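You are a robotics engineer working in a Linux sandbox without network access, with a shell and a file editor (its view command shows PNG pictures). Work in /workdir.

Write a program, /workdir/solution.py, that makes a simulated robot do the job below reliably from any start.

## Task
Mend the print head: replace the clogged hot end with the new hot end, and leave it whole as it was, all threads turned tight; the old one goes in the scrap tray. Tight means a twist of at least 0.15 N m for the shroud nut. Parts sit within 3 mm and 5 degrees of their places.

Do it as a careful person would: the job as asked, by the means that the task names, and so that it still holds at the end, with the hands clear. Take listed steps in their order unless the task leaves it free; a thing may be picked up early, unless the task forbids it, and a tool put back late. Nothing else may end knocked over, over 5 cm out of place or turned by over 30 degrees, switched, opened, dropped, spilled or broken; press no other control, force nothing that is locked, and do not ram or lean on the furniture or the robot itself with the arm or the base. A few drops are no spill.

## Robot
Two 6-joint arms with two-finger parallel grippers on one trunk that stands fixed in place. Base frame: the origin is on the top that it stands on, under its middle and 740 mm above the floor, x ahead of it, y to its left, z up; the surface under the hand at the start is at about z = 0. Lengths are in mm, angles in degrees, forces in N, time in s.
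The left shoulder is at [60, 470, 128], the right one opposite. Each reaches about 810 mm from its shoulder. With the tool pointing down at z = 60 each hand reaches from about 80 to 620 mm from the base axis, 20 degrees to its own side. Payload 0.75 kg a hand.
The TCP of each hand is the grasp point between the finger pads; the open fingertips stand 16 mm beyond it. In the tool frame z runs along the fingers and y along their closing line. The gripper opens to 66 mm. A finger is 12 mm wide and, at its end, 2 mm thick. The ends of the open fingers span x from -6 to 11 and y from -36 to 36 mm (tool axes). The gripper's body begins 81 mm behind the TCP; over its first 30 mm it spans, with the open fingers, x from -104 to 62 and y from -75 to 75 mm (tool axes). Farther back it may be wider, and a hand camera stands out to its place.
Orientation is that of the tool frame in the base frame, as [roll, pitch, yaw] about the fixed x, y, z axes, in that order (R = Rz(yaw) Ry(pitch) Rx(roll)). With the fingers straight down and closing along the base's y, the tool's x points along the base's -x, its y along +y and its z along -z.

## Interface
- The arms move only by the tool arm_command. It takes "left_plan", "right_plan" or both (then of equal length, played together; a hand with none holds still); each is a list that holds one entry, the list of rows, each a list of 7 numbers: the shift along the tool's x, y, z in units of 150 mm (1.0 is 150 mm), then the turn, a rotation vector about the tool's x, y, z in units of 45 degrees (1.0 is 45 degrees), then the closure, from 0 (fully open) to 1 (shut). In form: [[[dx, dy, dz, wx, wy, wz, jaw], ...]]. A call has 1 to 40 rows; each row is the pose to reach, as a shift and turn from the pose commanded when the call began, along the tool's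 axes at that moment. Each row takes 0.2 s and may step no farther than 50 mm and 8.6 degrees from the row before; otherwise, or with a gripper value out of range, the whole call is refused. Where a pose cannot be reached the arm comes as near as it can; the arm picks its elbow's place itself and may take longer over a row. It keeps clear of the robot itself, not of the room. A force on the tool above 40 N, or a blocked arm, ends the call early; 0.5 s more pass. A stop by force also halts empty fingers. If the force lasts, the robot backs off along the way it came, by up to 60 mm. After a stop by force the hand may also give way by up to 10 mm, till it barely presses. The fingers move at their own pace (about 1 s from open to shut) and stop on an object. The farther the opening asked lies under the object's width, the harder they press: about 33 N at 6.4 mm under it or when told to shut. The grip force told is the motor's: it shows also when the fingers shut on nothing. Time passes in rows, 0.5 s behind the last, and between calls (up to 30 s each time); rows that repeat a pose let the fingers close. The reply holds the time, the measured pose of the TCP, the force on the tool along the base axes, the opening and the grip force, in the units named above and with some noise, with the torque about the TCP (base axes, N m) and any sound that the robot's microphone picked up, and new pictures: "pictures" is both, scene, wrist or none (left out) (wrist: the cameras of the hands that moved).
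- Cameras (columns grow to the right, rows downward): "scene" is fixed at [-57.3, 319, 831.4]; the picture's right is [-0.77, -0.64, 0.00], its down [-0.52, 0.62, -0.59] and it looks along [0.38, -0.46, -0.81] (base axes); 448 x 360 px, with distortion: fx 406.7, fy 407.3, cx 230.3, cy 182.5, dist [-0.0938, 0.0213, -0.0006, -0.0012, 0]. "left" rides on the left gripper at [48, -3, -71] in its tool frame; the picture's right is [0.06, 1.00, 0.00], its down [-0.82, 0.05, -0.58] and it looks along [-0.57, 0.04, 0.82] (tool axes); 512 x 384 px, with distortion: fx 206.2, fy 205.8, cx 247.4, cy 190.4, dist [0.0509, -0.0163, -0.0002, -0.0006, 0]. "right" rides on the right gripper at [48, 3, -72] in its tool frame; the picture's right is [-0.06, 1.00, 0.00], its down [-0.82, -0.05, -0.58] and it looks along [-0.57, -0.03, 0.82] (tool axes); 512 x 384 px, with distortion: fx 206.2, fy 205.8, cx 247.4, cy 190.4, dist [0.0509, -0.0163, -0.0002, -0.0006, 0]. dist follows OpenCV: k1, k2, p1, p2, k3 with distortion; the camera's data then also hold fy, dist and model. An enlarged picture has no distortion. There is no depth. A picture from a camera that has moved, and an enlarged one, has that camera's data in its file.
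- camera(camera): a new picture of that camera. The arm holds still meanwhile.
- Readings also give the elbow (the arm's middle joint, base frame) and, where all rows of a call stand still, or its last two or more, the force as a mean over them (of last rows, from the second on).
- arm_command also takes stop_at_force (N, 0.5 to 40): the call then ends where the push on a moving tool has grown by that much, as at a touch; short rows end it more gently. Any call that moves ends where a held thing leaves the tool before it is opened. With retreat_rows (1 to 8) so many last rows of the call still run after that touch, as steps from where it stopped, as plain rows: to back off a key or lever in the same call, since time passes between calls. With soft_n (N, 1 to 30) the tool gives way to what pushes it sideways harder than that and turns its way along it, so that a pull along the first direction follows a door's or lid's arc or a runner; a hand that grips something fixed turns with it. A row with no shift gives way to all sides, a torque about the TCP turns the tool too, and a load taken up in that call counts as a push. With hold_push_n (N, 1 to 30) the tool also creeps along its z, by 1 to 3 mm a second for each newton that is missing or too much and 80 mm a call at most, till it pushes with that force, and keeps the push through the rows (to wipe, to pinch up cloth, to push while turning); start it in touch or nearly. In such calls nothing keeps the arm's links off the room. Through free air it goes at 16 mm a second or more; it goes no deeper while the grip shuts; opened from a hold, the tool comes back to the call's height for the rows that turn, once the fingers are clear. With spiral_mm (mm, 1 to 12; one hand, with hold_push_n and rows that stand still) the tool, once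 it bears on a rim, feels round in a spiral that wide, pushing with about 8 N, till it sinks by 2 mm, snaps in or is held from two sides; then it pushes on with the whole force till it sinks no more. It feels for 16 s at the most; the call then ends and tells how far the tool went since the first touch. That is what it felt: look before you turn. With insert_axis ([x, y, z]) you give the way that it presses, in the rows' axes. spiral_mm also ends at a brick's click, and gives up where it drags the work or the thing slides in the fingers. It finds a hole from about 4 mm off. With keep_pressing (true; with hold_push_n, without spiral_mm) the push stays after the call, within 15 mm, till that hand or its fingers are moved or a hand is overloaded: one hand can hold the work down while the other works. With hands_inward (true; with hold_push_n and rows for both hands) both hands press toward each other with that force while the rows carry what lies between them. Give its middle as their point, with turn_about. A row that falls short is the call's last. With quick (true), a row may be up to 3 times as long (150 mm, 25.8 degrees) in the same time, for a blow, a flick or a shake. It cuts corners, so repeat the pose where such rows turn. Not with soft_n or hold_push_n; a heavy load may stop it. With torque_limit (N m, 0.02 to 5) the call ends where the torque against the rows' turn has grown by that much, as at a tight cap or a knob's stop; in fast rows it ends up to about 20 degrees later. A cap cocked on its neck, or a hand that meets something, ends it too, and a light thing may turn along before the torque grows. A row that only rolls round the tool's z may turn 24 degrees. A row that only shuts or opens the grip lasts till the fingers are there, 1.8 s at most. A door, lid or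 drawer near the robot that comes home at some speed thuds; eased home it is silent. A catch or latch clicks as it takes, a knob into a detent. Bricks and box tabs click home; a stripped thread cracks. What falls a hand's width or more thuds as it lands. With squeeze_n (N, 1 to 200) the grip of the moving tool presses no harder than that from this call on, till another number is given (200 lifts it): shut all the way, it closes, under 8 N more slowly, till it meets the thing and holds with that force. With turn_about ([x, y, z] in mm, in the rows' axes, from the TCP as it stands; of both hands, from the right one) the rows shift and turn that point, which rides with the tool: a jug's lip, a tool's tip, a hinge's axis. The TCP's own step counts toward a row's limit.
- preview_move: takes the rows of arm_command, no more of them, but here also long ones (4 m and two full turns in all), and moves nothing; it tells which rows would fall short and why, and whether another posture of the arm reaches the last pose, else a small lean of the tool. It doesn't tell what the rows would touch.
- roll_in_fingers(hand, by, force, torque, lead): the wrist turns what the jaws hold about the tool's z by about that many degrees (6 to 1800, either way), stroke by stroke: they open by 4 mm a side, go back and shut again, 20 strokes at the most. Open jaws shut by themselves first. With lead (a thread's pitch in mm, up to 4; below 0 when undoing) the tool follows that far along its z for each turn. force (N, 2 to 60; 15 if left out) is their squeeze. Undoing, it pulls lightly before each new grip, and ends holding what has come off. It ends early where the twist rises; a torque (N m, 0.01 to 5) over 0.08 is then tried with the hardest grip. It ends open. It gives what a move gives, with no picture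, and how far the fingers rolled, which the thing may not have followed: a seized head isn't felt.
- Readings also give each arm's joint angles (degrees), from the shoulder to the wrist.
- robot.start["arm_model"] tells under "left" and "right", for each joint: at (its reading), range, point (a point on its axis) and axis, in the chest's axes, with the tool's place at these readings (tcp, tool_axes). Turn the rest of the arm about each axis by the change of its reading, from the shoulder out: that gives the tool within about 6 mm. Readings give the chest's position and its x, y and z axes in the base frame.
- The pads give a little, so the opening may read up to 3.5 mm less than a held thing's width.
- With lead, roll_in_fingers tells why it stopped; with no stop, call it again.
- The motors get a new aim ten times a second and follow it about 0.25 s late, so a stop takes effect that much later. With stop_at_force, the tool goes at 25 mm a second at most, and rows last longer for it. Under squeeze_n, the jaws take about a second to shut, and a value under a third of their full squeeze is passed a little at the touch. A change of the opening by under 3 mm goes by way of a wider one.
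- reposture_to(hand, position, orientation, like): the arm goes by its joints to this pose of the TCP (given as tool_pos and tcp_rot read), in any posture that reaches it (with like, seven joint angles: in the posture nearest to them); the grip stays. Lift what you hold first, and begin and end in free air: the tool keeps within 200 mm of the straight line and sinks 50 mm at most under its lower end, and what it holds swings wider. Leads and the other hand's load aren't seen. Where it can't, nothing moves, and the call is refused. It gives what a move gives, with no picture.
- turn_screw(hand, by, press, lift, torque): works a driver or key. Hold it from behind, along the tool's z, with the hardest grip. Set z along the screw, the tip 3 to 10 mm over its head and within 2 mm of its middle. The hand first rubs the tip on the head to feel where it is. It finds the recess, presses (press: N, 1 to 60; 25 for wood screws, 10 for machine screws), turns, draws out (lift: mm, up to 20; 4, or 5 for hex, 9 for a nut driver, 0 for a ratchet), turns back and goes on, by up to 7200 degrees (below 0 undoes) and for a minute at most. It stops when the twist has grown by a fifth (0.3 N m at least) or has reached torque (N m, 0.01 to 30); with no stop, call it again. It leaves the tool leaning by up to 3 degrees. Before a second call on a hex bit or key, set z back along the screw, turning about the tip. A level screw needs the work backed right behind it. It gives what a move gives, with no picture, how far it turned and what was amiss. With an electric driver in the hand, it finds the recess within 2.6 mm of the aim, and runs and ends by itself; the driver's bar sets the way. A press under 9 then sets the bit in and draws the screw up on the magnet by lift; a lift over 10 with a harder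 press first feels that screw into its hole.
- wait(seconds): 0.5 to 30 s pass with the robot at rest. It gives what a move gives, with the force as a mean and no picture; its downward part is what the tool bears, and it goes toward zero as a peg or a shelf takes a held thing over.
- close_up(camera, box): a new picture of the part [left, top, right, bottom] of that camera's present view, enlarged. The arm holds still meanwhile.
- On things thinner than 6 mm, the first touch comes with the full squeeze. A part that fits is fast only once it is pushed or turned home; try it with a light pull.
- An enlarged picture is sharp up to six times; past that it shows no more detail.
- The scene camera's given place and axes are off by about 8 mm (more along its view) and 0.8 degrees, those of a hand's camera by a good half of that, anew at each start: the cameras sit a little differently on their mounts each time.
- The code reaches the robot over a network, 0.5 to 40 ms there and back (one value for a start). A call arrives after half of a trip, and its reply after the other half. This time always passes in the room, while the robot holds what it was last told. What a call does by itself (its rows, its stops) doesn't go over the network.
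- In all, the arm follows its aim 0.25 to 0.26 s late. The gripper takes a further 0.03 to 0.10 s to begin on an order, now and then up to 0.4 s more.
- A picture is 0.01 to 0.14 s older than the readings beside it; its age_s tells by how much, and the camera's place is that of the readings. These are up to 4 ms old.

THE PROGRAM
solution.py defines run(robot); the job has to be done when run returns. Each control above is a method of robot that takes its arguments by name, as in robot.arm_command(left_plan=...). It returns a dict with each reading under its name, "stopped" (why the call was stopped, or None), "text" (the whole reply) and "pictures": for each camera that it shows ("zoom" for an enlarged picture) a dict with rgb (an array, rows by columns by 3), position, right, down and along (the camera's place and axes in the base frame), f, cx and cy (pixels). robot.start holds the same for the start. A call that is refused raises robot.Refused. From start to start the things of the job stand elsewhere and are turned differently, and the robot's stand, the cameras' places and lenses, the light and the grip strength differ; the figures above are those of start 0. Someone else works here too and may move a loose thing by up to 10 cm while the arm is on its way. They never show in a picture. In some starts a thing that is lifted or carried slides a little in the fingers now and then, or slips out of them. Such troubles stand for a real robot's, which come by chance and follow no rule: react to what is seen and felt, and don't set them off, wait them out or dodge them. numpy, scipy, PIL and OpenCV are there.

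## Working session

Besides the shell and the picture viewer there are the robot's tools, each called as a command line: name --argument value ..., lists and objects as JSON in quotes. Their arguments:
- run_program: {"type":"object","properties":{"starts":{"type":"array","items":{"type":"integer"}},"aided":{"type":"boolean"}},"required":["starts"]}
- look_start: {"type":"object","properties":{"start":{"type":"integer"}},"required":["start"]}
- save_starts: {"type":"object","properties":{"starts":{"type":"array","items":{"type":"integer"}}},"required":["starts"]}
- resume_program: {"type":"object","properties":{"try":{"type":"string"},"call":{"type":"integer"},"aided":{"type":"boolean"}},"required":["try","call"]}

Start 0 reads:
clock: 0.0
left_tool_pos: [334.4, 112.6, 272.1]
left_tcp_rot: [179.3, -0.6, 179.7]
left_wrist_force: [-0.9, -0.2, -0.1]
left_torque: [-0.01, 0.0, -0.01]
left_opening: 66.0
left_finger_force: 0.1
left_joint angles: [52.5, 21.8, 0.0, 51.3, 0.1, 107.9, 52.2]
left_elbow: [162.1, 338.1, 384.1]
right_tool_pos: [325.7, -135.7, 277.3]
right_tcp_rot: [-179.3, -0.6, -179.7]
right_wrist_force: [0.5, -0.5, 0.6]
right_torque: [-0.01, 0.01, -0.02]
right_opening: 66.0
right_finger_force: 0.1
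right_joint angles: [51.5, 16.0, 0.0, 59.1, 0.1, 105.8, 51.2]
right_elbow: [147.1, -360.0, 400.0]
chest position: [-0.0, -0.0, 127.9]
chest axes: [[1.0, 0.0, 0.0], [0.0, 1.0, 0.0], [0.0, 0.0, 1.0]]
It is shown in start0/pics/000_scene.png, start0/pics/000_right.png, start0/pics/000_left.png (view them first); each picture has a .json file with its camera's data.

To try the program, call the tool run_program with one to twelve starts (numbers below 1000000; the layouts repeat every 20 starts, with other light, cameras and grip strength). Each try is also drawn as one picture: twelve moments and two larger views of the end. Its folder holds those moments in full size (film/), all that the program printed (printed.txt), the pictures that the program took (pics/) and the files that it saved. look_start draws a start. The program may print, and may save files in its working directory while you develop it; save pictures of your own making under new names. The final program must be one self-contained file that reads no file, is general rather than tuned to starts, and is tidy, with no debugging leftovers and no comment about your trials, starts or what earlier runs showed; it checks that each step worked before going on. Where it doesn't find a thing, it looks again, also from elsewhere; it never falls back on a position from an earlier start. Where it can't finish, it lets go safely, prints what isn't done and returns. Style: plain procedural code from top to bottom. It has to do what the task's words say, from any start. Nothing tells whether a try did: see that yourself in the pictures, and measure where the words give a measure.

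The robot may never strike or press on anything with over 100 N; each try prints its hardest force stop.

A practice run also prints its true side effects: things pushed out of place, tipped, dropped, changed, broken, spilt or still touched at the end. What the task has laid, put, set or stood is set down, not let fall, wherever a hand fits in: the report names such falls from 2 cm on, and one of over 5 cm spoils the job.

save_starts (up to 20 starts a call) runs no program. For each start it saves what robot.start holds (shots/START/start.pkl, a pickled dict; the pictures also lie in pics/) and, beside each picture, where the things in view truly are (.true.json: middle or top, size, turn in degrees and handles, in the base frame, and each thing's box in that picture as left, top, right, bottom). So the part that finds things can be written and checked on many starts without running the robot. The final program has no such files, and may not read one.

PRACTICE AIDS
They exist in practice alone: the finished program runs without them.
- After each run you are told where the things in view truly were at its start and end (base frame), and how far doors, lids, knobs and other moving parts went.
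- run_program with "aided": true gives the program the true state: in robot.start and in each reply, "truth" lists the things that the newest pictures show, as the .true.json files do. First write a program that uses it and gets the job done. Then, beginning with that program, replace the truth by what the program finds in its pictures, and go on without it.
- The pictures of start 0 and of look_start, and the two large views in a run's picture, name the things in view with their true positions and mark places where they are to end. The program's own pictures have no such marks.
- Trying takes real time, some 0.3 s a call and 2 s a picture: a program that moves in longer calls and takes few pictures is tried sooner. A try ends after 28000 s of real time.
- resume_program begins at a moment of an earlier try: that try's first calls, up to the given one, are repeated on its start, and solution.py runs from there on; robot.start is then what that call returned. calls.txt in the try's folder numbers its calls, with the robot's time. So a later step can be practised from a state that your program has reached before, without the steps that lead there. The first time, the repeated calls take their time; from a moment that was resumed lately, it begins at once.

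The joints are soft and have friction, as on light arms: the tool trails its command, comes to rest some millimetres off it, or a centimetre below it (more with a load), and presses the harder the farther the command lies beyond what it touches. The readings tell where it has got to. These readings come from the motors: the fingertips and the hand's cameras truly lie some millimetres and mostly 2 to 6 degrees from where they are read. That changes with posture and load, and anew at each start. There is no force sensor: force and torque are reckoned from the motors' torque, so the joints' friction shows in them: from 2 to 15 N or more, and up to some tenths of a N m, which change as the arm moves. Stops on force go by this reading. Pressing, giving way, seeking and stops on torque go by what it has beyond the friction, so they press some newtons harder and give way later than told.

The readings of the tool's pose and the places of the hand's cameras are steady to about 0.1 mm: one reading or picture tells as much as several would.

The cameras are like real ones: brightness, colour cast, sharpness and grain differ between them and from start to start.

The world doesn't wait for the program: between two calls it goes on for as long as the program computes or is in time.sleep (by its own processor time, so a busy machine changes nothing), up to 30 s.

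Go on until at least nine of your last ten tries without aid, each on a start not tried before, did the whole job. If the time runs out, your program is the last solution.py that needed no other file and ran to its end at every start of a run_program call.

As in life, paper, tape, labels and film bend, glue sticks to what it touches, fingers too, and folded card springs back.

```bash
cd /workdir; ls -laR . | head -50; cat start0/pics/*.json; nproc; free -g; python3 -c "import cv2, numpy, scipy; print(cv2.__version__, numpy.__version__, scipy.__version__)"; pip list 2>/dev/null | head -50
```

```text
.:
total 16
drwxr-xr-x  4 agent agent 4096 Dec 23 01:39 .
drwxr-xr-x 22 root  root  4096 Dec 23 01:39 ..
drwxr-xr-x  2 agent agent 4096 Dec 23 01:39 pics
drwxr-xr-x  3 agent agent 4096 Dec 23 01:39 start0

./pics:
total 8
drwxr-xr-x 2 agent agent 4096 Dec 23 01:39 .
drwxr-xr-x 4 agent agent 4096 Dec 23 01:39 ..

./start0:
total 12
drwxr-xr-x 3 agent agent 4096 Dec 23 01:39 .
drwxr-xr-x 4 agent agent 4096 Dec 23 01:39 ..
drwxr-xr-x 2 agent agent 4096 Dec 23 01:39 pics

./start0/pics:
total 724
drwxr-xr-x 2 agent agent   4096 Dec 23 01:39 .
drwxr-xr-x 3 agent agent   4096 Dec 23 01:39 ..
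-rw-r--r-- 1 agent agent    273 Jan  1  1970 000_left.json
-rw-r--r-- 1 agent agent 242377 Jan  1  1970 000_left.png
-rw-r--r-- 1 agent agent    278 Jan  1  1970 000_right.json
-rw-r--r-- 1 agent agent 242937 Jan  1  1970 000_right.png
-rw-r--r-- 1 agent agent    273 Jan  1  1970 000_scene.json
-rw-r--r-- 1 agent agent 228006 Jan  1  1970 000_scene.png
{"position": [287.4, 108.6, 344.0], "right": [-0.0554, 0.9984, 0.0139], "down": [0.8225, 0.0377, 0.5674], "along": [0.566, 0.0429, -0.8233], "f": 206.2, "cx": 247.4, "cy": 190.4, "fy": 205.8, "dist": [0.0509, -0.0163, -0.0002, -0.0006, 0], "model": "radial", "age_s": 0.02}{"position": [278.3, -132.7, 348.6], "right": [0.0545, 0.9984, -0.0108], "down": [0.8224, -0.0387, 0.5676], "along": [0.5664, -0.0398, -0.8232], "f": 206.2, "cx": 247.4, "cy": 190.4, "fy": 205.8, "dist": [0.0509, -0.0163, -0.0002, -0.0006, 0], "model": "radial", "age_s": 0.013}{"position": [-57.3, 319.0, 831.4], "right": [-0.7675, -0.6411, 0.0], "down": [-0.5163, 0.6181, -0.5928], "along": [0.38, -0.455, -0.8054], "f": 406.7, "cx": 230.3, "cy": 182.5, "fy": 407.3, "dist": [-0.0938, 0.0213, -0.0006, -0.0012, 0], "model": "radial", "age_s": 0.083}2
               total        used        free      shared  buff/cache   available
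Mem:               3           0           3           0           0           3
Swap:              0           0           0
4.12.0 2.3.5 1.16.1
```

View /workdir/start0/pics/000_scene.png

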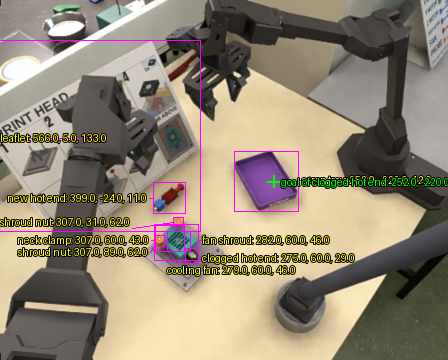

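View /workdir/start0/pics/000_right.png

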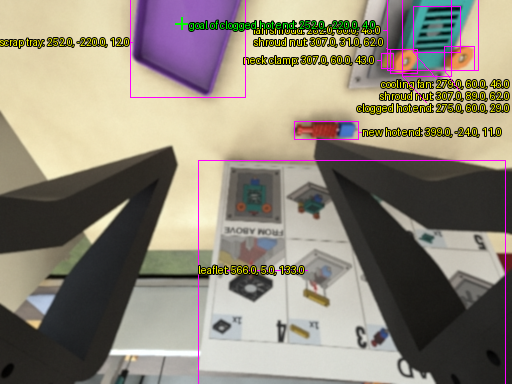

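View /workdir/start0/pics/000_left.png

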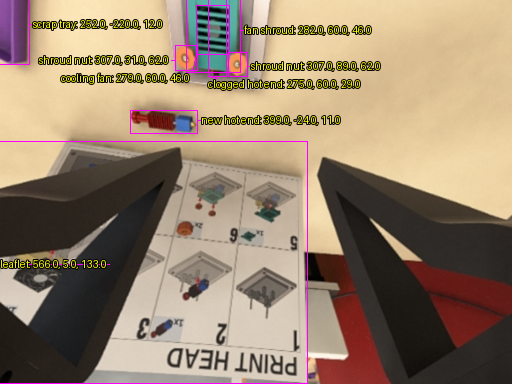

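save_starts --starts '[0,1,2,3,4,5,6,7,8,9,10,11,12,13,14,15,16,17,18,19]'

```text
shots/0: start.pkl, pics/000_scene.true.json, pics/000_right.true.json, pics/000_left.true.json
shots/1: start.pkl, pics/000_scene.true.json, pics/000_right.true.json, pics/000_left.true.json
shots/2: start.pkl, pics/000_scene.true.json, pics/000_right.true.json, pics/000_left.true.json
shots/3: start.pkl, pics/000_scene.true.json, pics/000_right.true.json, pics/000_left.true.json
shots/4: start.pkl, pics/000_scene.true.json, pics/000_right.true.json, pics/000_left.true.json
shots/5: start.pkl, pics/000_scene.true.json, pics/000_right.true.json, pics/000_left.true.json
shots/6: start.pkl, pics/000_scene.true.json, pics/000_right.true.json, pics/000_left.true.json
shots/7: start.pkl, pics/000_scene.true.json, pics/000_right.true.json, pics/000_left.true.json
shots/8: start.pkl, pics/000_scene.true.json, pics/000_right.true.json, pics/000_left.true.json
shots/9: start.pkl, pics/000_scene.true.json, pics/000_right.true.json, pics/000_left.true.json
shots/10: start.pkl, pics/000_scene.true.json, pics/000_right.true.json, pics/000_left.true.json
shots/11: start.pkl, pics/000_scene.true.json, pics/000_right.true.json, pics/000_left.true.json
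shots/12: start.pkl, pics/000_scene.true.json, pics/000_right.true.json, pics/000_left.true.json
shots/13: start.pkl, pics/000_scene.true.json, pics/000_right.true.json, pics/000_left.true.json
shots/14: start.pkl, pics/000_scene.true.json, pics/000_right.true.json, pics/000_left.true.json
shots/15: start.pkl, pics/000_scene.true.json, pics/000_right.true.json, pics/000_left.true.json
shots/16: start.pkl, pics/000_scene.true.json, pics/000_right.true.json, pics/000_left.true.json
shots/17: start.pkl, pics/000_scene.true.json, pics/000_right.true.json, pics/000_left.true.json
shots/18: start.pkl, pics/000_scene.true.json, pics/000_right.true.json, pics/000_left.true.json
shots/19: start.pkl, pics/000_scene.true.json, pics/000_right.true.json, pics/000_left.true.json
```

```bash
cd /workdir; ls shots/0 shots/0/pics; cat shots/0/pics/000_scene.true.json; echo; python3 -c "
import pickle
d=pickle.load(open('shots/0/start.pkl','rb'))
for k,v in d.items():
    if k=='pictures':
        for c,p in v.items(): print(c,{a:(b if a!='rgb' else b.shape) for a,b in p.items()})
    else: print(k,repr(v))
"
```

```text
shots/0:
pics
start.pkl

shots/0/pics:
000_left.json
000_left.png
000_left.true.json
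000_right.json
000_right.png
000_right.true.json
000_scene.json
000_scene.png
000_scene.true.json
{"time_s": 0.0, "things": [{"name": "new hot end", "centre": [399.0, -24.0, 11.0], "size": [22.0, 100.0, 22.0], "yaw": 178.0, "tilt": 0, "foot_top_z": [0.0, 22.0], "box": [153, 182, 185, 213]}, {"name": "neck clamp", "centre": [307.0, 60.0, 43.0], "size": [74.0, 14.0, 16.0], "yaw": -90.0, "tilt": 0, "foot_top_z": [35.0, 51.0], "box": [155, 225, 184, 251]}, {"name": "cooling fan", "centre": [279.0, 60.0, 46.0], "size": [40.0, 40.0, 10.0], "yaw": -90.0, "tilt": 0, "foot_top_z": [41.0, 51.0], "box": [167, 231, 190, 251]}, {"name": "fan shroud", "centre": [282.0, 60.0, 46.0], "size": [74.0, 67.0, 17.0], "yaw": -90.0, "tilt": 0, "foot_top_z": [38.0, 55.0], "box": [154, 224, 198, 260]}, {"name": "shroud nut", "centre": [307.0, 89.0, 62.0], "size": [22.0, 22.0, 14.0], "yaw": -90.0, "tilt": 0, "foot_top_z": [55.0, 69.0], "box": [154, 235, 164, 246]}, {"name": "shroud nut", "centre": [307.0, 31.0, 62.0], "size": [22.0, 22.0, 14.0], "yaw": -90.0, "tilt": 0, "foot_top_z": [55.0, 69.0], "box": [173, 217, 183, 227]}, {"name": "clogged hot end", "centre": [275.0, 60.0, 29.0], "size": [22.0, 100.0, 22.0], "yaw": -90.0, "tilt": 0, "foot_top_z": [18.0, 40.0], "box": [185, 248, 198, 263]}, {"name": "scrap", "top": [252.0, -220.0, 4.0], "size": [104.0, 144.0], "yaw": -117.0}, {"name": "scrap tray", "centre": [252.0, -220.0, 12.0], "size": [110.0, 150.0, 24.0], "yaw": -117.0, "tilt": 0, "foot_top_z": [0.0, 24.0], "box": [234, 151, 298, 211]}, {"name": "leaflet", "centre": [566.0, 5.0, 133.0], "size": [420.0, 193.0, 265.0], "yaw": -94.0, "tilt": 0, "foot_top_z": [0.0, 265.0], "box": [-3, 40, 200, 231]}]}
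stopped None
text 'clock: 0.0\nleft_tool_pos: [334.4, 112.6, 272.1]\nleft_tcp_rot: [179.3, -0.6, 179.7]\nleft_wrist_force: [-0.9, -0.2, -0.1]\nleft_torque: [-0.01, 0.0, -0.01]\nleft_opening: 66.0\nleft_finger_force: 0.1\nleft_joint angles: [52.5, 21.8, 0.0, 51.3, 0.1, 107.9, 52.2]\nleft_elbow: [162.1, 338.1, 384.1]\nright_tool_pos: [325.7, -135.7, 277.3]\nright_tcp_rot: [-179.3, -0.6, -179.7]\nright_wrist_force: [0.5, -0.5, 0.6]\nright_torque: [-0.01, 0.01, -0.02]\nright_opening: 66.0\nright_finger_force: 0.1\nright_joint angles: [51.5, 16.0, 0.0, 59.1, 0.1, 105.8, 51.2]\nright_elbow: [147.1, -360.0, 400.0]\nchest position: [-0.0, -0.0, 127.9]\nchest axes: [[1.0, 0.0, 0.0], [0.0, 1.0, 0.0], [0.0, 0.0, 1.0]]'
clock 0.0
left_tool_pos [334.4, 112.6, 272.1]
left_tcp_rot [179.3, -0.6, 179.7]
left_wrist_force [-0.9, -0.2, -0.1]
left_torque [-0.01, 0.0, -0.01]
left_opening 66.0
left_finger_force 0.1
left_joint angles [52.5, 21.8, 0.0, 51.3, 0.1, 107.9, 52.2]
left_elbow [162.1, 338.1, 384.1]
right_tool_pos [325.7, -135.7, 277.3]
right_tcp_rot [-179.3, -0.6, -179.7]
right_wrist_force [0.5, -0.5, 0.6]
right_torque [-0.01, 0.01, -0.02]
right_opening 66.0
right_finger_force 0.1
right_joint angles [51.5, 16.0, 0.0, 59.1, 0.1, 105.8, 51.2]
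right_elbow [147.1, -360.0, 400.0]
chest position [-0.0, -0.0, 127.9]
chest axes [[1.0, 0.0, 0.0], [0.0, 1.0, 0.0], [0.0, 0.0, 1.0]]
scene {'position': array([-57.3, 319. , 831.4]), 'right': array([-0.7675, -0.6411,  0.    ]), 'down': array([-0.5163,  0.6181, -0.5928]), 'along': array([ 0.38  , -0.455 , -0.8054]), 'f': 406.7, 'cx': 230.3, 'cy': 182.5, 'fy': 407.3, 'dist': array([-0.0938,  0.0213, -0.0006, -0.0012,  0.    ]), 'model': 'radial', 'age_s': 0.083, 'rgb': (360, 448, 3)}
right {'position': array([ 278.3, -132.7,  348.6]), 'right': array([ 0.0545,  0.9984, -0.0108]), 'down': array([ 0.8224, -0.0387,  0.5676]), 'along': array([ 0.5664, -0.0398, -0.8232]), 'f': 206.2, 'cx': 247.4, 'cy': 190.4, 'fy': 205.8, 'dist': array([ 0.0509, -0.0163, -0.0002, -0.0006,  0.    ]), 'model': 'radial', 'age_s': 0.013, 'rgb': (384, 512, 3)}
left {'position': array([287.4, 108.6, 344. ]), 'right': array([-0.0554,  0.9984,  0.0139]), 'down': array([0.8225, 0.0377, 0.5674]), 'along': array([ 0.566 ,  0.0429, -0.8233]), 'f': 206.2, 'cx': 247.4, 'cy': 190.4, 'fy': 205.8, 'dist': array([ 0.0509, -0.0163, -0.0002, -0.0006,  0.    ]), 'model': 'radial', 'age_s': 0.02, 'rgb': (384, 512, 3)}
arm_model {'left': {'at': [52.46, 21.81, 0.0, 51.27, 0.06, 107.88, 52.16], 'range': [[-175.0, 175.0], [-104.0, 70.0], [0.0, 0.0], [2.0, 178.0], [-175.0, 175.0], [-105.0, 126.0], [-175.0, 175.0]], 'point': [[60.0, 470.0, -48.0], [60.0, 470.0, 0.0], [60.0, 470.0, 0.0], [161.6, 337.8, 256.5], [278.2, 186.1, 314.7], [336.5, 110.2, 343.8], [335.3, 111.5, 239.0]], 'axis': [[0.0, 0.0, -1.0], [0.7929, 0.6093, 0.0], [0.0, 0.0, 0.0], [0.7929, 0.6093, 0.0], [-0.583, 0.7586, -0.2911], [0.7931, 0.6091, -0.001], [0.011, -0.0126, 0.9999]], 'slides': [False, False, False, False, False, False, False], 'tcp': [334.4, 112.7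, 144.1], 'tool_axes': [[-0.9999, 0.0046, 0.0102], [0.0048, 0.9999, 0.0126], [-0.0102, 0.0126, -0.9999]]}, 'right': {'at': [51.51, 16.03, 0.0, 59.09, 0.07, 105.76, 51.21], 'range': [[-175.0, 175.0], [-104.0, 70.0], [0.0, 0.0], [2.0, 178.0], [-175.0, 175.0], [-105.0, 126.0], [-175.0, 175.0]], 'point': [[60.0, -470.0, -48.0], [60.0, -470.0, 0.0], [60.0, -470.0, 0.0], [147.2, -360.4, 271.9], [267.5, -209.1, 323.3], [327.6, -133.4, 349.0], [326.5, -134.6, 244.2]], 'axis': [[0.0, 0.0, 1.0], [-0.7827, 0.6224, 0.0], [0.0, 0.0, 0.0], [-0.7827, 0.6224, 0.0], [0.6015, 0.7565, 0.2568], [-0.7829, 0.6222, 0.0011], [-0.0105, -0.0114, -0.9999]], 'slides': [False, False, False, False, False, False, False], 'tcp': [325.6, -135.7, 149.2], 'tool_axes': [[-0.9999, -0.0047, 0.0098], [-0.0048, 0.9999, -0.0114], [-0.0097, -0.0114, -0.9999]]}}
```

```bash
cd /workdir; mkdir -p dev; cat > dev/mont.py <<'E'
import sys,cv2,numpy as np
def mont(ims,cols,labels=None):
    h=max(i.shape[0] for i in ims); w=max(i.shape[1] for i in ims)
    rows=(len(ims)+cols-1)//cols
    M=np.zeros((rows*h,cols*w,3),np.uint8)
    for k,i in enumerate(ims):
        r,c=divmod(k,cols); M[r*h:r*h+i.shape[0],c*w:c*w+i.shape[1]]=i
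        if labels: cv2.putText(M,str(labels[k]),(c*w+3,r*h+14),0,0.5,(0,255,0),1,cv2.LINE_AA)
    return M
if __name__=='__main__':
    out=sys.argv[1]; cols=int(sys.argv[2]); s=float(sys.argv[3])
    fs=sys.argv[4:]
    ims=[cv2.resize(cv2.imread(f),None,fx=s,fy=s,interpolation=cv2.INTER_AREA if s<1 else cv2.INTER_CUBIC) for f in fs]
    cv2.imwrite(out,mont(ims,cols,[f[-28:] for f in fs]))
E
python3 dev/mont.py dev/m1.png 4 1 $(for i in 0 1 2 3 4 5 6 7 8 9 10 11; do echo shots/$i/pics/000_scene.png; done)
python3 dev/mont.py dev/m2.png 4 1 $(for i in 12 13 14 15 16 17 18 19; do echo shots/$i/pics/000_scene.png; done)
```

```text
(no output)
```

View /workdir/dev/m1.png

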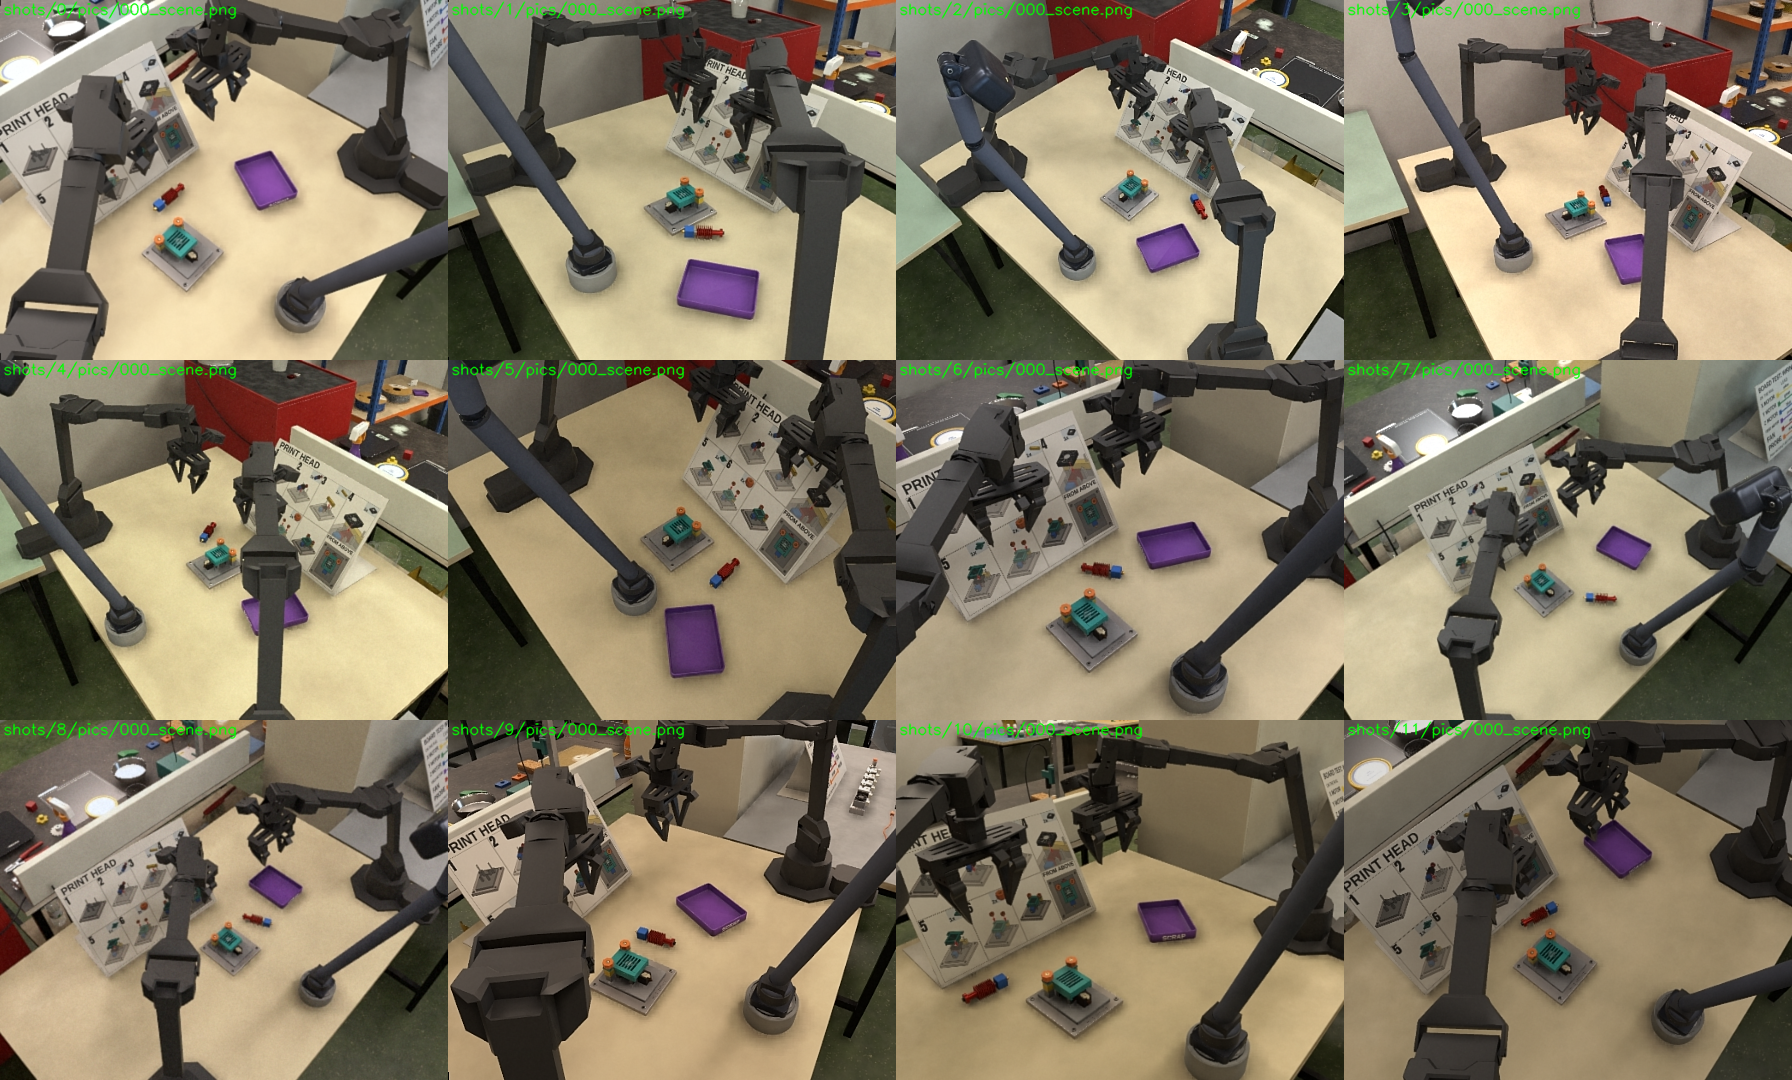

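View /workdir/dev/m2.png

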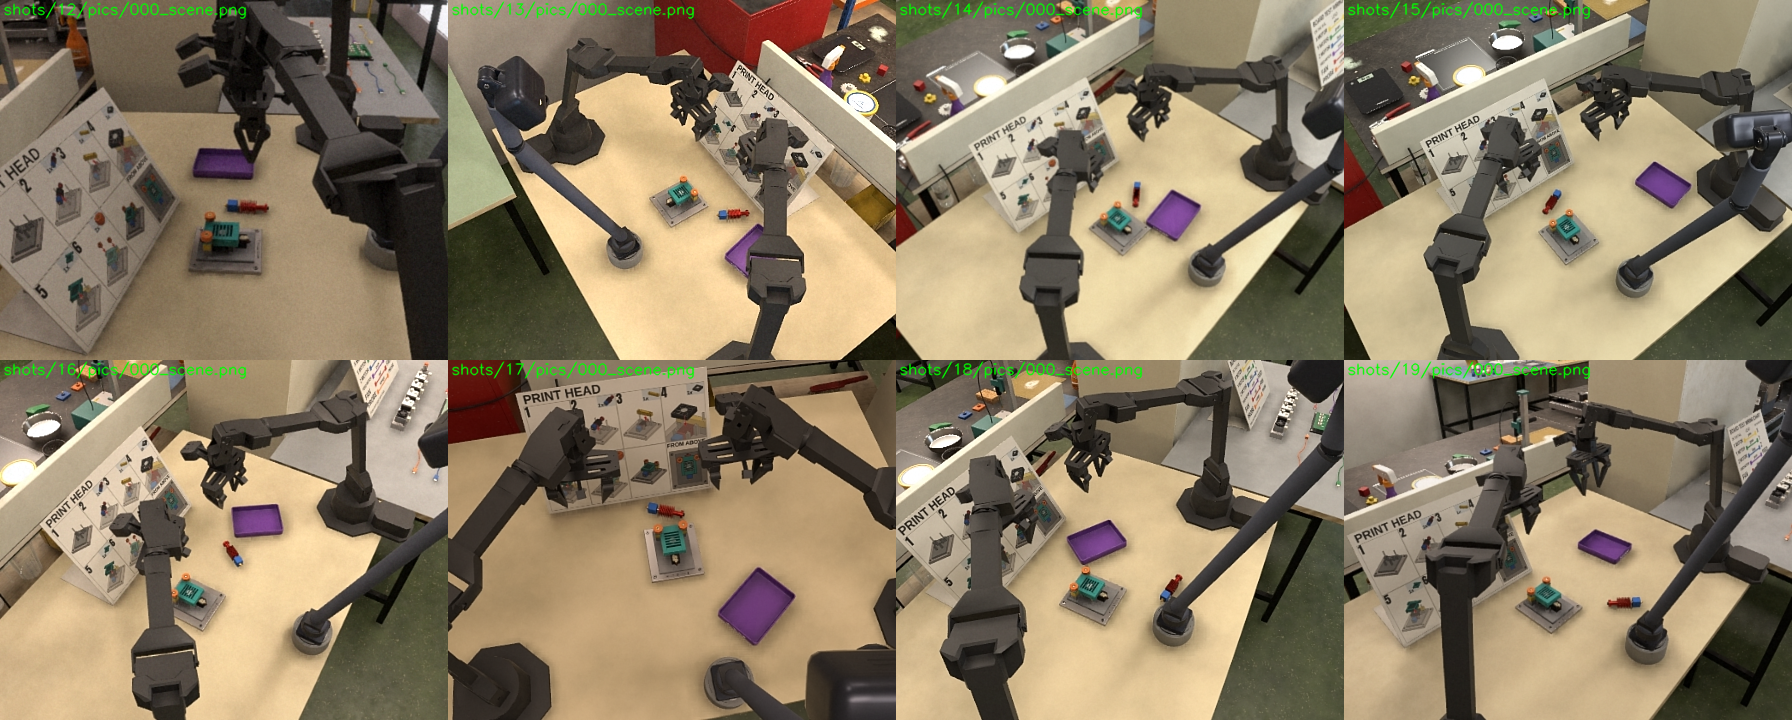

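```bash
cd /workdir; python3 -c "
import json,pickle
for i in range(20):
    T={}
    for c in ['scene','left','right']:
        for t in json.load(open(f'shots/{i}/pics/000_{c}.true.json'))['things']:
            T.setdefault(t['name'],t)
    d=pickle.load(open(f'shots/{i}/start.pkl','rb'))
    s=f'{i:2d} '
    for n in ['neck clamp','new hot end','scrap tray','leaflet']:
        t=T.get(n); s+=f\"{n[:5]} {t['centre']} {t['yaw']:5.0f} | \" if t else 'none |'
    print(s, d['left_tool_pos'],d['right_tool_pos'],d['pictures']['scene']['position'],d['pictures']['scene']['f'],d['pictures']['left']['f'])
    if i==0: S={n:t['size'] for n,t in T.items()}
    for n,t in T.items():
        if S.get(n)!=t['size']: print('   ',n,t['size'])
"
```

```text
 0 neck  [307.0, 60.0, 43.0]   -90 | new h [399.0, -24.0, 11.0]   178 | scrap [252.0, -220.0, 12.0]  -117 | leafl [566.0, 5.0, 133.0]   -94 |  [334.4, 112.6, 272.1] [325.7, -135.7, 277.3] [-57.3 319.  831.4] 406.7 206.2
 1 neck  [307.0, 60.0, 43.0]   -90 | new h [262.0, -40.0, 11.0]  -129 | scrap [183.0, -189.0, 12.0]    40 | leafl [532.0, 133.0, 133.0]   -84 |  [332.5, 116.8, 237.9] [334.8, -110.4, 238.3] [-210.8 -573.9  639.1] 410.5 206.2
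 2 neck  [307.0, 60.0, 43.0]   -90 | new h [384.0, -121.0, 11.0]   152 | scrap [205.0, -148.0, 12.0]  -115 | leafl [537.0, 81.0, 133.0]   -91 |  [333.9, 112.8, 269.1] [336.3, -108.6, 238.5] [-363.6 -540.9 1047.2] 444.3 206.2
 3 neck  [257.0, 60.0, 43.0]   -90 | new h [354.0, 105.0, 11.0]   -20 | scrap [263.0, -162.0, 12.0]   163 | leafl [516.0, -8.0, 133.0]   -89 |  [306.5, 174.7, 238.6] [348.6, -58.2, 237.4] [-284.5 -813.7  817.2] 444.3 206.2
 4 neck  [357.0, 60.0, 43.0]   -90 | new h [388.0, 203.0, 11.0]   -59 | scrap [341.0, -176.0, 12.0]  -107 | leafl [608.0, -16.0, 133.0]   -90 |  [306.8, 174.3, 239.1] [343.8, -81.3, 237.4] [-217.  -721.1  899.4] 444.3 206.2
 5 neck  [207.0, 60.0, 43.0]   -90 | new h [195.0, -86.0, 11.0]   -82 | scrap [30.0, -167.0, 12.0]   147 | leafl [400.0, 5.0, 133.0]   -94 |  [329.3, 125.3, 237.8] [320.8, -146.2, 276.9] [-224.8 -425.4  846.4] 424.4 206.2
 6 neck  [257.0, 60.0, 43.0]   -90 | new h [329.0, -60.0, 11.0]   -54 | scrap [278.0, -233.0, 12.0]   153 | leafl [511.0, 24.0, 133.0]   -89 |  [330.1, 123.5, 238.1] [322.0, -143.6, 238.7] [-220.1  354.8  728.7] 444.3 206.2
 7 neck  [357.0, 60.0, 43.0]   -90 | new h [184.0, -41.0, 11.0]   132 | scrap [262.0, -231.0, 12.0]   -78 | leafl [580.0, 44.0, 133.0]   -95 |  [326.8, 132.7, 238.5] [333.0, -114.7, 238.1] [-265.   487.2 1145.5] 444.3 206.2
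 8 neck  [307.0, 60.0, 43.0]   -90 | new h [279.0, -74.0, 11.0]   -66 | scrap [324.0, -219.0, 12.0]   -91 | leafl [544.0, 155.0, 133.0]   -95 |  [328.0, 128.6, 238.6] [271.1, -100.1, 288.6] [-214.3  585.3 1129.9] 444.3 206.2
 9 neck  [307.0, 60.0, 43.0]   -90 | new h [294.0, -63.0, 11.0]    96 | scrap [226.0, -215.0, 12.0]  -116 | leafl [581.0, -48.0, 133.0]   -91 |  [332.2, 117.9, 237.5] [309.4, -169.6, 238.7] [-59.2 485.6 656.5] 405.7 206.2
10 neck  [307.0, 60.0, 43.0]   -90 | new h [419.0, 156.0, 11.0]    -5 | scrap [317.0, -275.0, 12.0]  -127 | leafl [584.0, 1.0, 133.0]   -91 |  [298.8, 188.7, 260.2] [333.8, -112.5, 237.9] [-215.   460.5  583.6] 444.3 206.2
11 neck  [307.0, 60.0, 43.0]   -90 | new h [381.0, -15.0, 11.0]   -19 | scrap [356.0, -286.0, 12.0]  -103 | leafl [527.0, 73.0, 133.0]   -92 |  [337.7, 101.5, 238.0] [319.9, -147.9, 238.4] [-17.1 355.  882. ] 444.3 206.2
12 neck  [357.0, 10.0, 43.0]   -90 | new h [289.0, -122.0, 11.0]    87 | scrap [352.0, -297.0, 12.0]   -91 | leafl [576.0, 39.0, 133.0]  -101 |  [285.5, 39.3, 259.4] [308.3, -171.5, 238.5] [259.1 649.3 602.4] 444.3 206.2
13 neck  [257.0, 60.0, 43.0]   -90 | new h [332.0, -68.0, 11.0]  -119 | scrap [307.0, -206.0, 12.0]   -79 | leafl [512.0, 46.0, 133.0]   -91 |  [275.0, 86.8, 285.2] [322.3, -144.2, 266.2] [-204.3 -568.2 1132.1] 444.3 206.2
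14 neck  [307.0, 60.0, 43.0]   -90 | new h [318.0, -69.0, 11.0]    37 | scrap [182.0, -85.0, 12.0]  -173 | leafl [566.0, 61.0, 133.0]   -93 |  [307.7, 173.5, 239.2] [329.2, -126.8, 237.9] [-209.8  595.9 1107.9] 444.3 206.2
15 neck  [257.0, 60.0, 43.0]   -90 | new h [351.0, 27.0, 11.0]    25 | scrap [189.0, -295.0, 12.0]   -79 | leafl [529.0, 84.0, 133.0]   -89 |  [320.7, 146.6, 238.9] [318.8, -149.4, 237.9] [-325.3  453.7 1147. ] 444.3 206.2
16 neck  [357.0, 60.0, 43.0]   -90 | new h [304.0, -132.0, 11.0]  -121 | scrap [301.0, -278.0, 12.0]   -56 | leafl [609.0, -33.0, 133.0]   -89 |  [330.6, 123.6, 238.1] [323.5, -140.0, 237.8] [ -76.8  541.3 1061. ] 444.3 206.2
17 neck  [357.0, 60.0, 43.0]   -90 | new h [433.0, 62.0, 11.0]   157 | scrap [155.0, -101.0, 12.0]  -142 | leafl [577.0, 139.0, 133.0]   -89 |  [353.0, 222.9, 239.1] [347.0, -66.9, 237.4] [-129.7  121.8  966.4] 444.3 206.2
18 neck  [257.0, 10.0, 43.0]   -90 | new h [48.0, -104.0, 11.0]   173 | scrap [310.0, -160.0, 12.0]   -33 | leafl [547.0, 0.0, 133.0]   -90 |  [338.6, 95.7, 237.8] [309.0, -169.8, 239.4] [-110.4  453.6  837.1] 370.4 206.2
19 neck  [307.0, 60.0, 43.0]   -90 | new h [125.0, -89.0, 11.0]   -45 | scrap [329.0, -262.0, 12.0]   -85 | leafl [524.0, 185.0, 133.0]   -92 |  [337.4, 102.8, 238.1] [318.5, -152.2, 275.0] [-256.2  581.6  749.9] 378.5 206.2
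```

```bash
cd /workdir; cat > solution.py <<'E'
import numpy as np
def run(robot):
    print([a for a in dir(robot) if not a.startswith('_')])
    for cam,box in [('left',[150,140,330,275]),('left',[130,230,320,372]),('right',[205,150,365,270]),('right',[205,235,365,355]),('left',[150,0,280,98]),('left',[120,90,205,154]),('scene',[135,205,235,295])]:
        r=robot.close_up(camera=cam,box=box)
        print(r['text']); print({k:(v if k!='rgb' else v.shape) for k,v in r['pictures']['zoom'].items()})
E
```

```text
(no output)
```

run_program --starts '[0]' --aided true

```text
start 0: the program ran to its end; ended at 0 s after 7 calls; force stops 0; side effects: none; picture: runs/002_start0/film.png
truly, at the start (base frame, mm): new hot end middle [399.0, -24.0, 11.0], turned 178.0 degrees; neck clamp middle [307.0, 60.0, 43.0], turned -90.0 degrees; cooling fan middle [279.0, 60.0, 46.0], turned -90.0 degrees; fan shroud middle [282.0, 60.0, 46.0], turned -90.0 degrees; shroud nut middle [307.0, 89.0, 62.0], turned -90.0 degrees; shroud nut middle [307.0, 31.0, 62.0], turned -90.0 degrees; clogged hot end middle [275.0, 60.0, 29.0], turned -90.0 degrees; scrap top [252.0, -220.0, 4.0], turned -117.0 degrees; scrap tray middle [252.0, -220.0, 12.0], turned -117.0 degrees; leaflet middle [566.0, 5.0, 133.0], turned -94.0 degrees
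truly, at the end (base frame, mm): new hot end middle [399.0, -24.0, 11.0], turned 178.0 degrees; neck clamp middle [307.0, 60.0, 43.0], turned -90.0 degrees; cooling fan middle [279.0, 60.0, 46.0], turned -90.0 degrees; fan shroud middle [282.0, 60.0, 46.0], turned -90.0 degrees; shroud nut middle [307.0, 89.0, 62.0], turned -90.0 degrees; shroud nut middle [307.0, 31.0, 62.0], turned -90.0 degrees; clogged hot end middle [275.0, 60.0, 29.0], turned -90.0 degrees; scrap top [252.0, -220.0, 4.0], turned -117.0 degrees; scrap tray middle [252.0, -220.0, 12.0], turned -117.0 degrees; leaflet middle [566.0, 5.0, 133.0], turned -94.0 degrees
['Refused', 'start']
2.86 times; it has an f, cx and cy of its own
{'position': array([287.4, 108.6, 344. ]), 'right': array([-0.0554,  0.9984,  0.0139]), 'down': array([0.8225, 0.0377, 0.5674]), 'along': array([ 0.566 ,  0.0429, -0.8233]), 'f': 589.0, 'cx': 276.4, 'cy': 143.7, 'age_s': 0.016, 'rgb': (384, 512, 3)}
2.73 times; it has an f, cx and cy of its own
{'position': array([287.4, 108.6, 344. ]), 'right': array([-0.0554,  0.9984,  0.0139]), 'down': array([0.8225, 0.0377, 0.5674]), 'along': array([ 0.566 ,  0.0429, -0.8233]), 'f': 562.7, 'cx': 315.1, 'cy': -102.9, 'age_s': 0.036, 'rgb': (384, 512, 3)}
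3.21 times; it has an f, cx and cy of its own
{'position': array([ 278.3, -132.7,  348.6]), 'right': array([ 0.0545,  0.9984, -0.0108]), 'down': array([ 0.8224, -0.0387,  0.5676]), 'along': array([ 0.5664, -0.0398, -0.8232]), 'f': 662.8, 'cx': 137.4, 'cy': 129.5, 'age_s': 0.026, 'rgb': (384, 512, 3)}
3.24 times; it has an f, cx and cy of its own
{'position': array([ 278.3, -132.7,  348.6]), 'right': array([ 0.0545,  0.9984, -0.0108]), 'down': array([ 0.8224, -0.0387,  0.5676]), 'along': array([ 0.5664, -0.0398, -0.8232]), 'f': 667.9, 'cx': 136.5, 'cy': -140.0, 'age_s': 0.023, 'rgb': (384, 512, 3)}
4.00 times; it has an f, cx and cy of its own
{'position': array([287.4, 108.6, 344. ]), 'right': array([-0.0554,  0.9984,  0.0139]), 'down': array([0.8225, 0.0377, 0.5674]), 'along': array([ 0.566 ,  0.0429, -0.8233]), 'f': 825.5, 'cx': 382.6, 'cy': 744.2, 'age_s': 0.016, 'rgb': (384, 512, 3)}
6.04 times; it has an f, cx and cy of its own
{'position': array([287.4, 108.6, 344. ]), 'right': array([-0.0554,  0.9984,  0.0139]), 'down': array([0.8225, 0.0377, 0.5674]), 'along': array([ 0.566 ,  0.0429, -0.8233]), 'f': 1246.2, 'cx': 760.2, 'cy': 600.1, 'age_s': 0.046, 'rgb': (384, 512, 3)}
3.93 times; it has an f, cx and cy of its own
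{'position': array([-57.3, 319. , 831.4]), 'right': array([-0.7675, -0.6411,  0.    ]), 'down': array([-0.5163,  0.6181, -0.5928]), 'along': array([ 0.38  , -0.455 , -0.8054]), 'f': 1597.9, 'cx': 403.7, 'cy': -88.5, 'age_s': 0.062, 'rgb': (358, 448, 3)}
```

```bash
cd /workdir; ls runs/002_start0 runs/002_start0/pics; cat runs/002_start0/calls.txt; python3 - <<'E'
import cv2,glob,sys
sys.path.insert(0,'dev')
from mont import mont
fs=sorted(glob.glob('runs/002_start0/pics/*zoom*.png'))
print(fs)
ims=[cv2.imread(f) for f in fs]
ims=[cv2.rotate(i,cv2.ROTATE_180) if k<6 else i for k,i in enumerate(ims)]
cv2.imwrite('dev/m1.png',mont(ims,3))
E
```

```text
runs/002_start0:
calls.txt
film
film.png
pics
printed.txt
solution.py

runs/002_start0/pics:
000_left.json
000_left.png
000_right.json
000_right.png
000_scene.json
000_scene.png
001_zoom.json
001_zoom.png
002_zoom.json
002_zoom.png
003_zoom.json
003_zoom.png
004_zoom.json
004_zoom.png
005_zoom.json
005_zoom.png
006_zoom.json
006_zoom.png
007_zoom.json
007_zoom.png
1 0.0 s close_up
2 0.1 s close_up
3 0.1 s close_up
4 0.1 s close_up
5 0.1 s close_up
6 0.2 s close_up
7 0.2 s close_up
['runs/002_start0/pics/001_zoom.png', 'runs/002_start0/pics/002_zoom.png', 'runs/002_start0/pics/003_zoom.png', 'runs/002_start0/pics/004_zoom.png', 'runs/002_start0/pics/005_zoom.png', 'runs/002_start0/pics/006_zoom.png', 'runs/002_start0/pics/007_zoom.png']
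```

View /workdir/dev/m1.png

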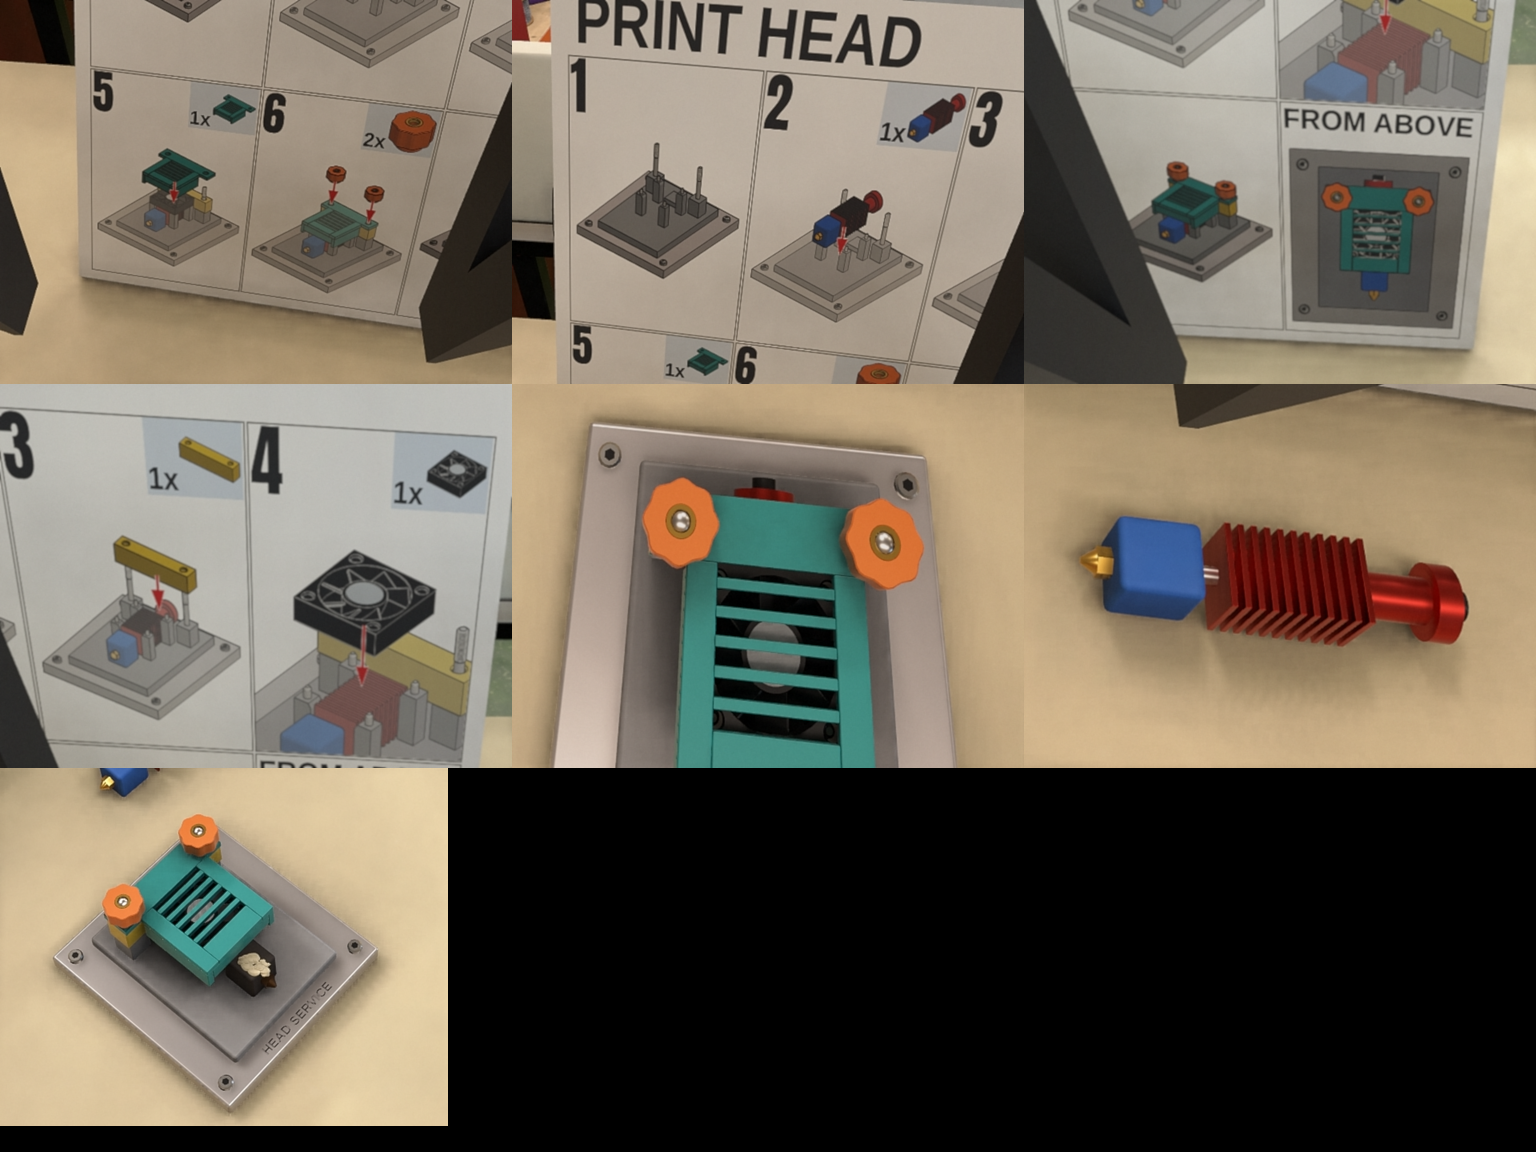

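```bash
cd /workdir; cat > dev/base.py <<'E'
import numpy as np, cv2, pickle
from scipy.spatial.transform import Rotation as Rot
np.set_printoptions(precision=2,suppress=True,linewidth=200)
S={}
def pose_of(r,h):
    T=np.eye(4); T[:3,:3]=Rot.from_euler('xyz',r[h+'_tcp_rot'],degrees=True).as_matrix(); T[:3,3]=r[h+'_tool_pos']; return T
def down(p,yaw=0,pitch=0,roll=0):
    T=np.eye(4); T[:3,:3]=(Rot.from_euler('z',yaw,degrees=True)*Rot.from_euler('y',pitch,degrees=True)*Rot.from_euler('x',roll,degrees=True)).as_matrix()@np.diag([-1.,1,-1]); T[:3,3]=p; return T
def init(robot):
    S['robot']=robot; S['last']=dict(robot.start)
    S['cmd']={h:pose_of(robot.start,h) for h in('left','right')}
    S['log']=[]
    S['jaw']={'left':0.,'right':0.}
def rows_to(h,T,jaw,step=25,turn=7,n=None):
    D=np.linalg.inv(S['cmd'][h])@T
    w=Rot.from_matrix(D[:3,:3]).as_rotvec(degrees=True); d=D[:3,3]
    n=n or int(max(1,np.ceil(np.linalg.norm(d)/step),np.ceil(np.linalg.norm(w)/turn)))
    return [[*map(float,d*k/n/150),*map(float,w*k/n/45),float(jaw)] for k in range(1,n+1)]
def show(r,h,tag=''):
    M=pose_of(r,h); C=S['cmd'][h]
    print(tag,h,'t',r['clock'],'pos',M[:3,3],'err',M[:3,3]-C[:3,3],'rot',Rot.from_matrix(M[:3,:3]@C[:3,:3].T).as_rotvec(degrees=True),'F',r[h+'_wrist_force'],'T',r[h+'_torque'],'op',r[h+'_opening'],r[h+'_finger_force'],'q',r[h+'_joint angles'],r['stopped'])
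def move(h,T,jaw=None,step=25,turn=7,hold=0,n=None,tag='',**kw):
    if jaw is not None: S['jaw'][h]=jaw
    rows=rows_to(h,T,S['jaw'][h],step,turn,n); rows+=[rows[-1]]*hold
    r=S['robot'].arm_command(**{h+'_plan':[rows]},**kw)
    S['cmd'][h]=T.copy(); S['last'].update(r); show(r,h,tag); return r
def snap(cam,box=None,tag=''):
    r=S['robot'].camera(camera=cam) if box is None else S['robot'].close_up(camera=cam,box=[float(b) for b in box])
    p=r['pictures'][cam if box is None else 'zoom']
    S['log'].append(dict(cam=cam,box=box,tag=tag,pic={k:v for k,v in p.items() if k!='rgb'},truth=r.get('truth'),state={k:v for k,v in S['last'].items() if k not in('pictures','text')},cmd={k:v.copy() for k,v in S['cmd'].items()}))
    cv2.imwrite('s%03d.png'%(len(S['log'])-1),p['rgb'][:,:,::-1])
    pickle.dump(S['log'],open('log.pkl','wb'))
    return p
E
cat dev/base.py > solution.py; cat >> solution.py <<'E'
def run(robot):
    init(robot)
    snap('left',[228,255,313,319]); snap('left',[158,245,243,309]); snap('right',[275,245,360,309]); snap('right',[208,235,293,299]);snap('right',[210,162,295,226]); snap('left',[225,172,310,236])
    r=move('right',down([250,-300,250]))
    print(r['text'],r.keys())
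    for p,yaw,pitch in [([270,60,180],0,0),([250,60,130],0,0),([280,60,110],0,0),([280,60,110],90,0),([280,60,110],-90,0),([320,60,130],0,35),([240,60,100],0,-25)]:
        if yaw==-90: move('left',down(p,0,pitch))
        move('left',down(p,yaw,pitch),hold=2)
        snap('left'); snap('left',[128,0,384,192])
    move('left',down([270,60,180]),jaw=1,hold=6); snap('left');snap('left',[205,110,290,174])
    move('left',down([270,60,180]),jaw=.5,hold=6); snap('left');snap('left',[160,100,330,228])
    move('left',down([270,60,180]),jaw=0,hold=6); snap('left',[130,120,215,184]);snap('left',[290,120,375,184])
    snap('scene')
E
```

```text
(no output)
```

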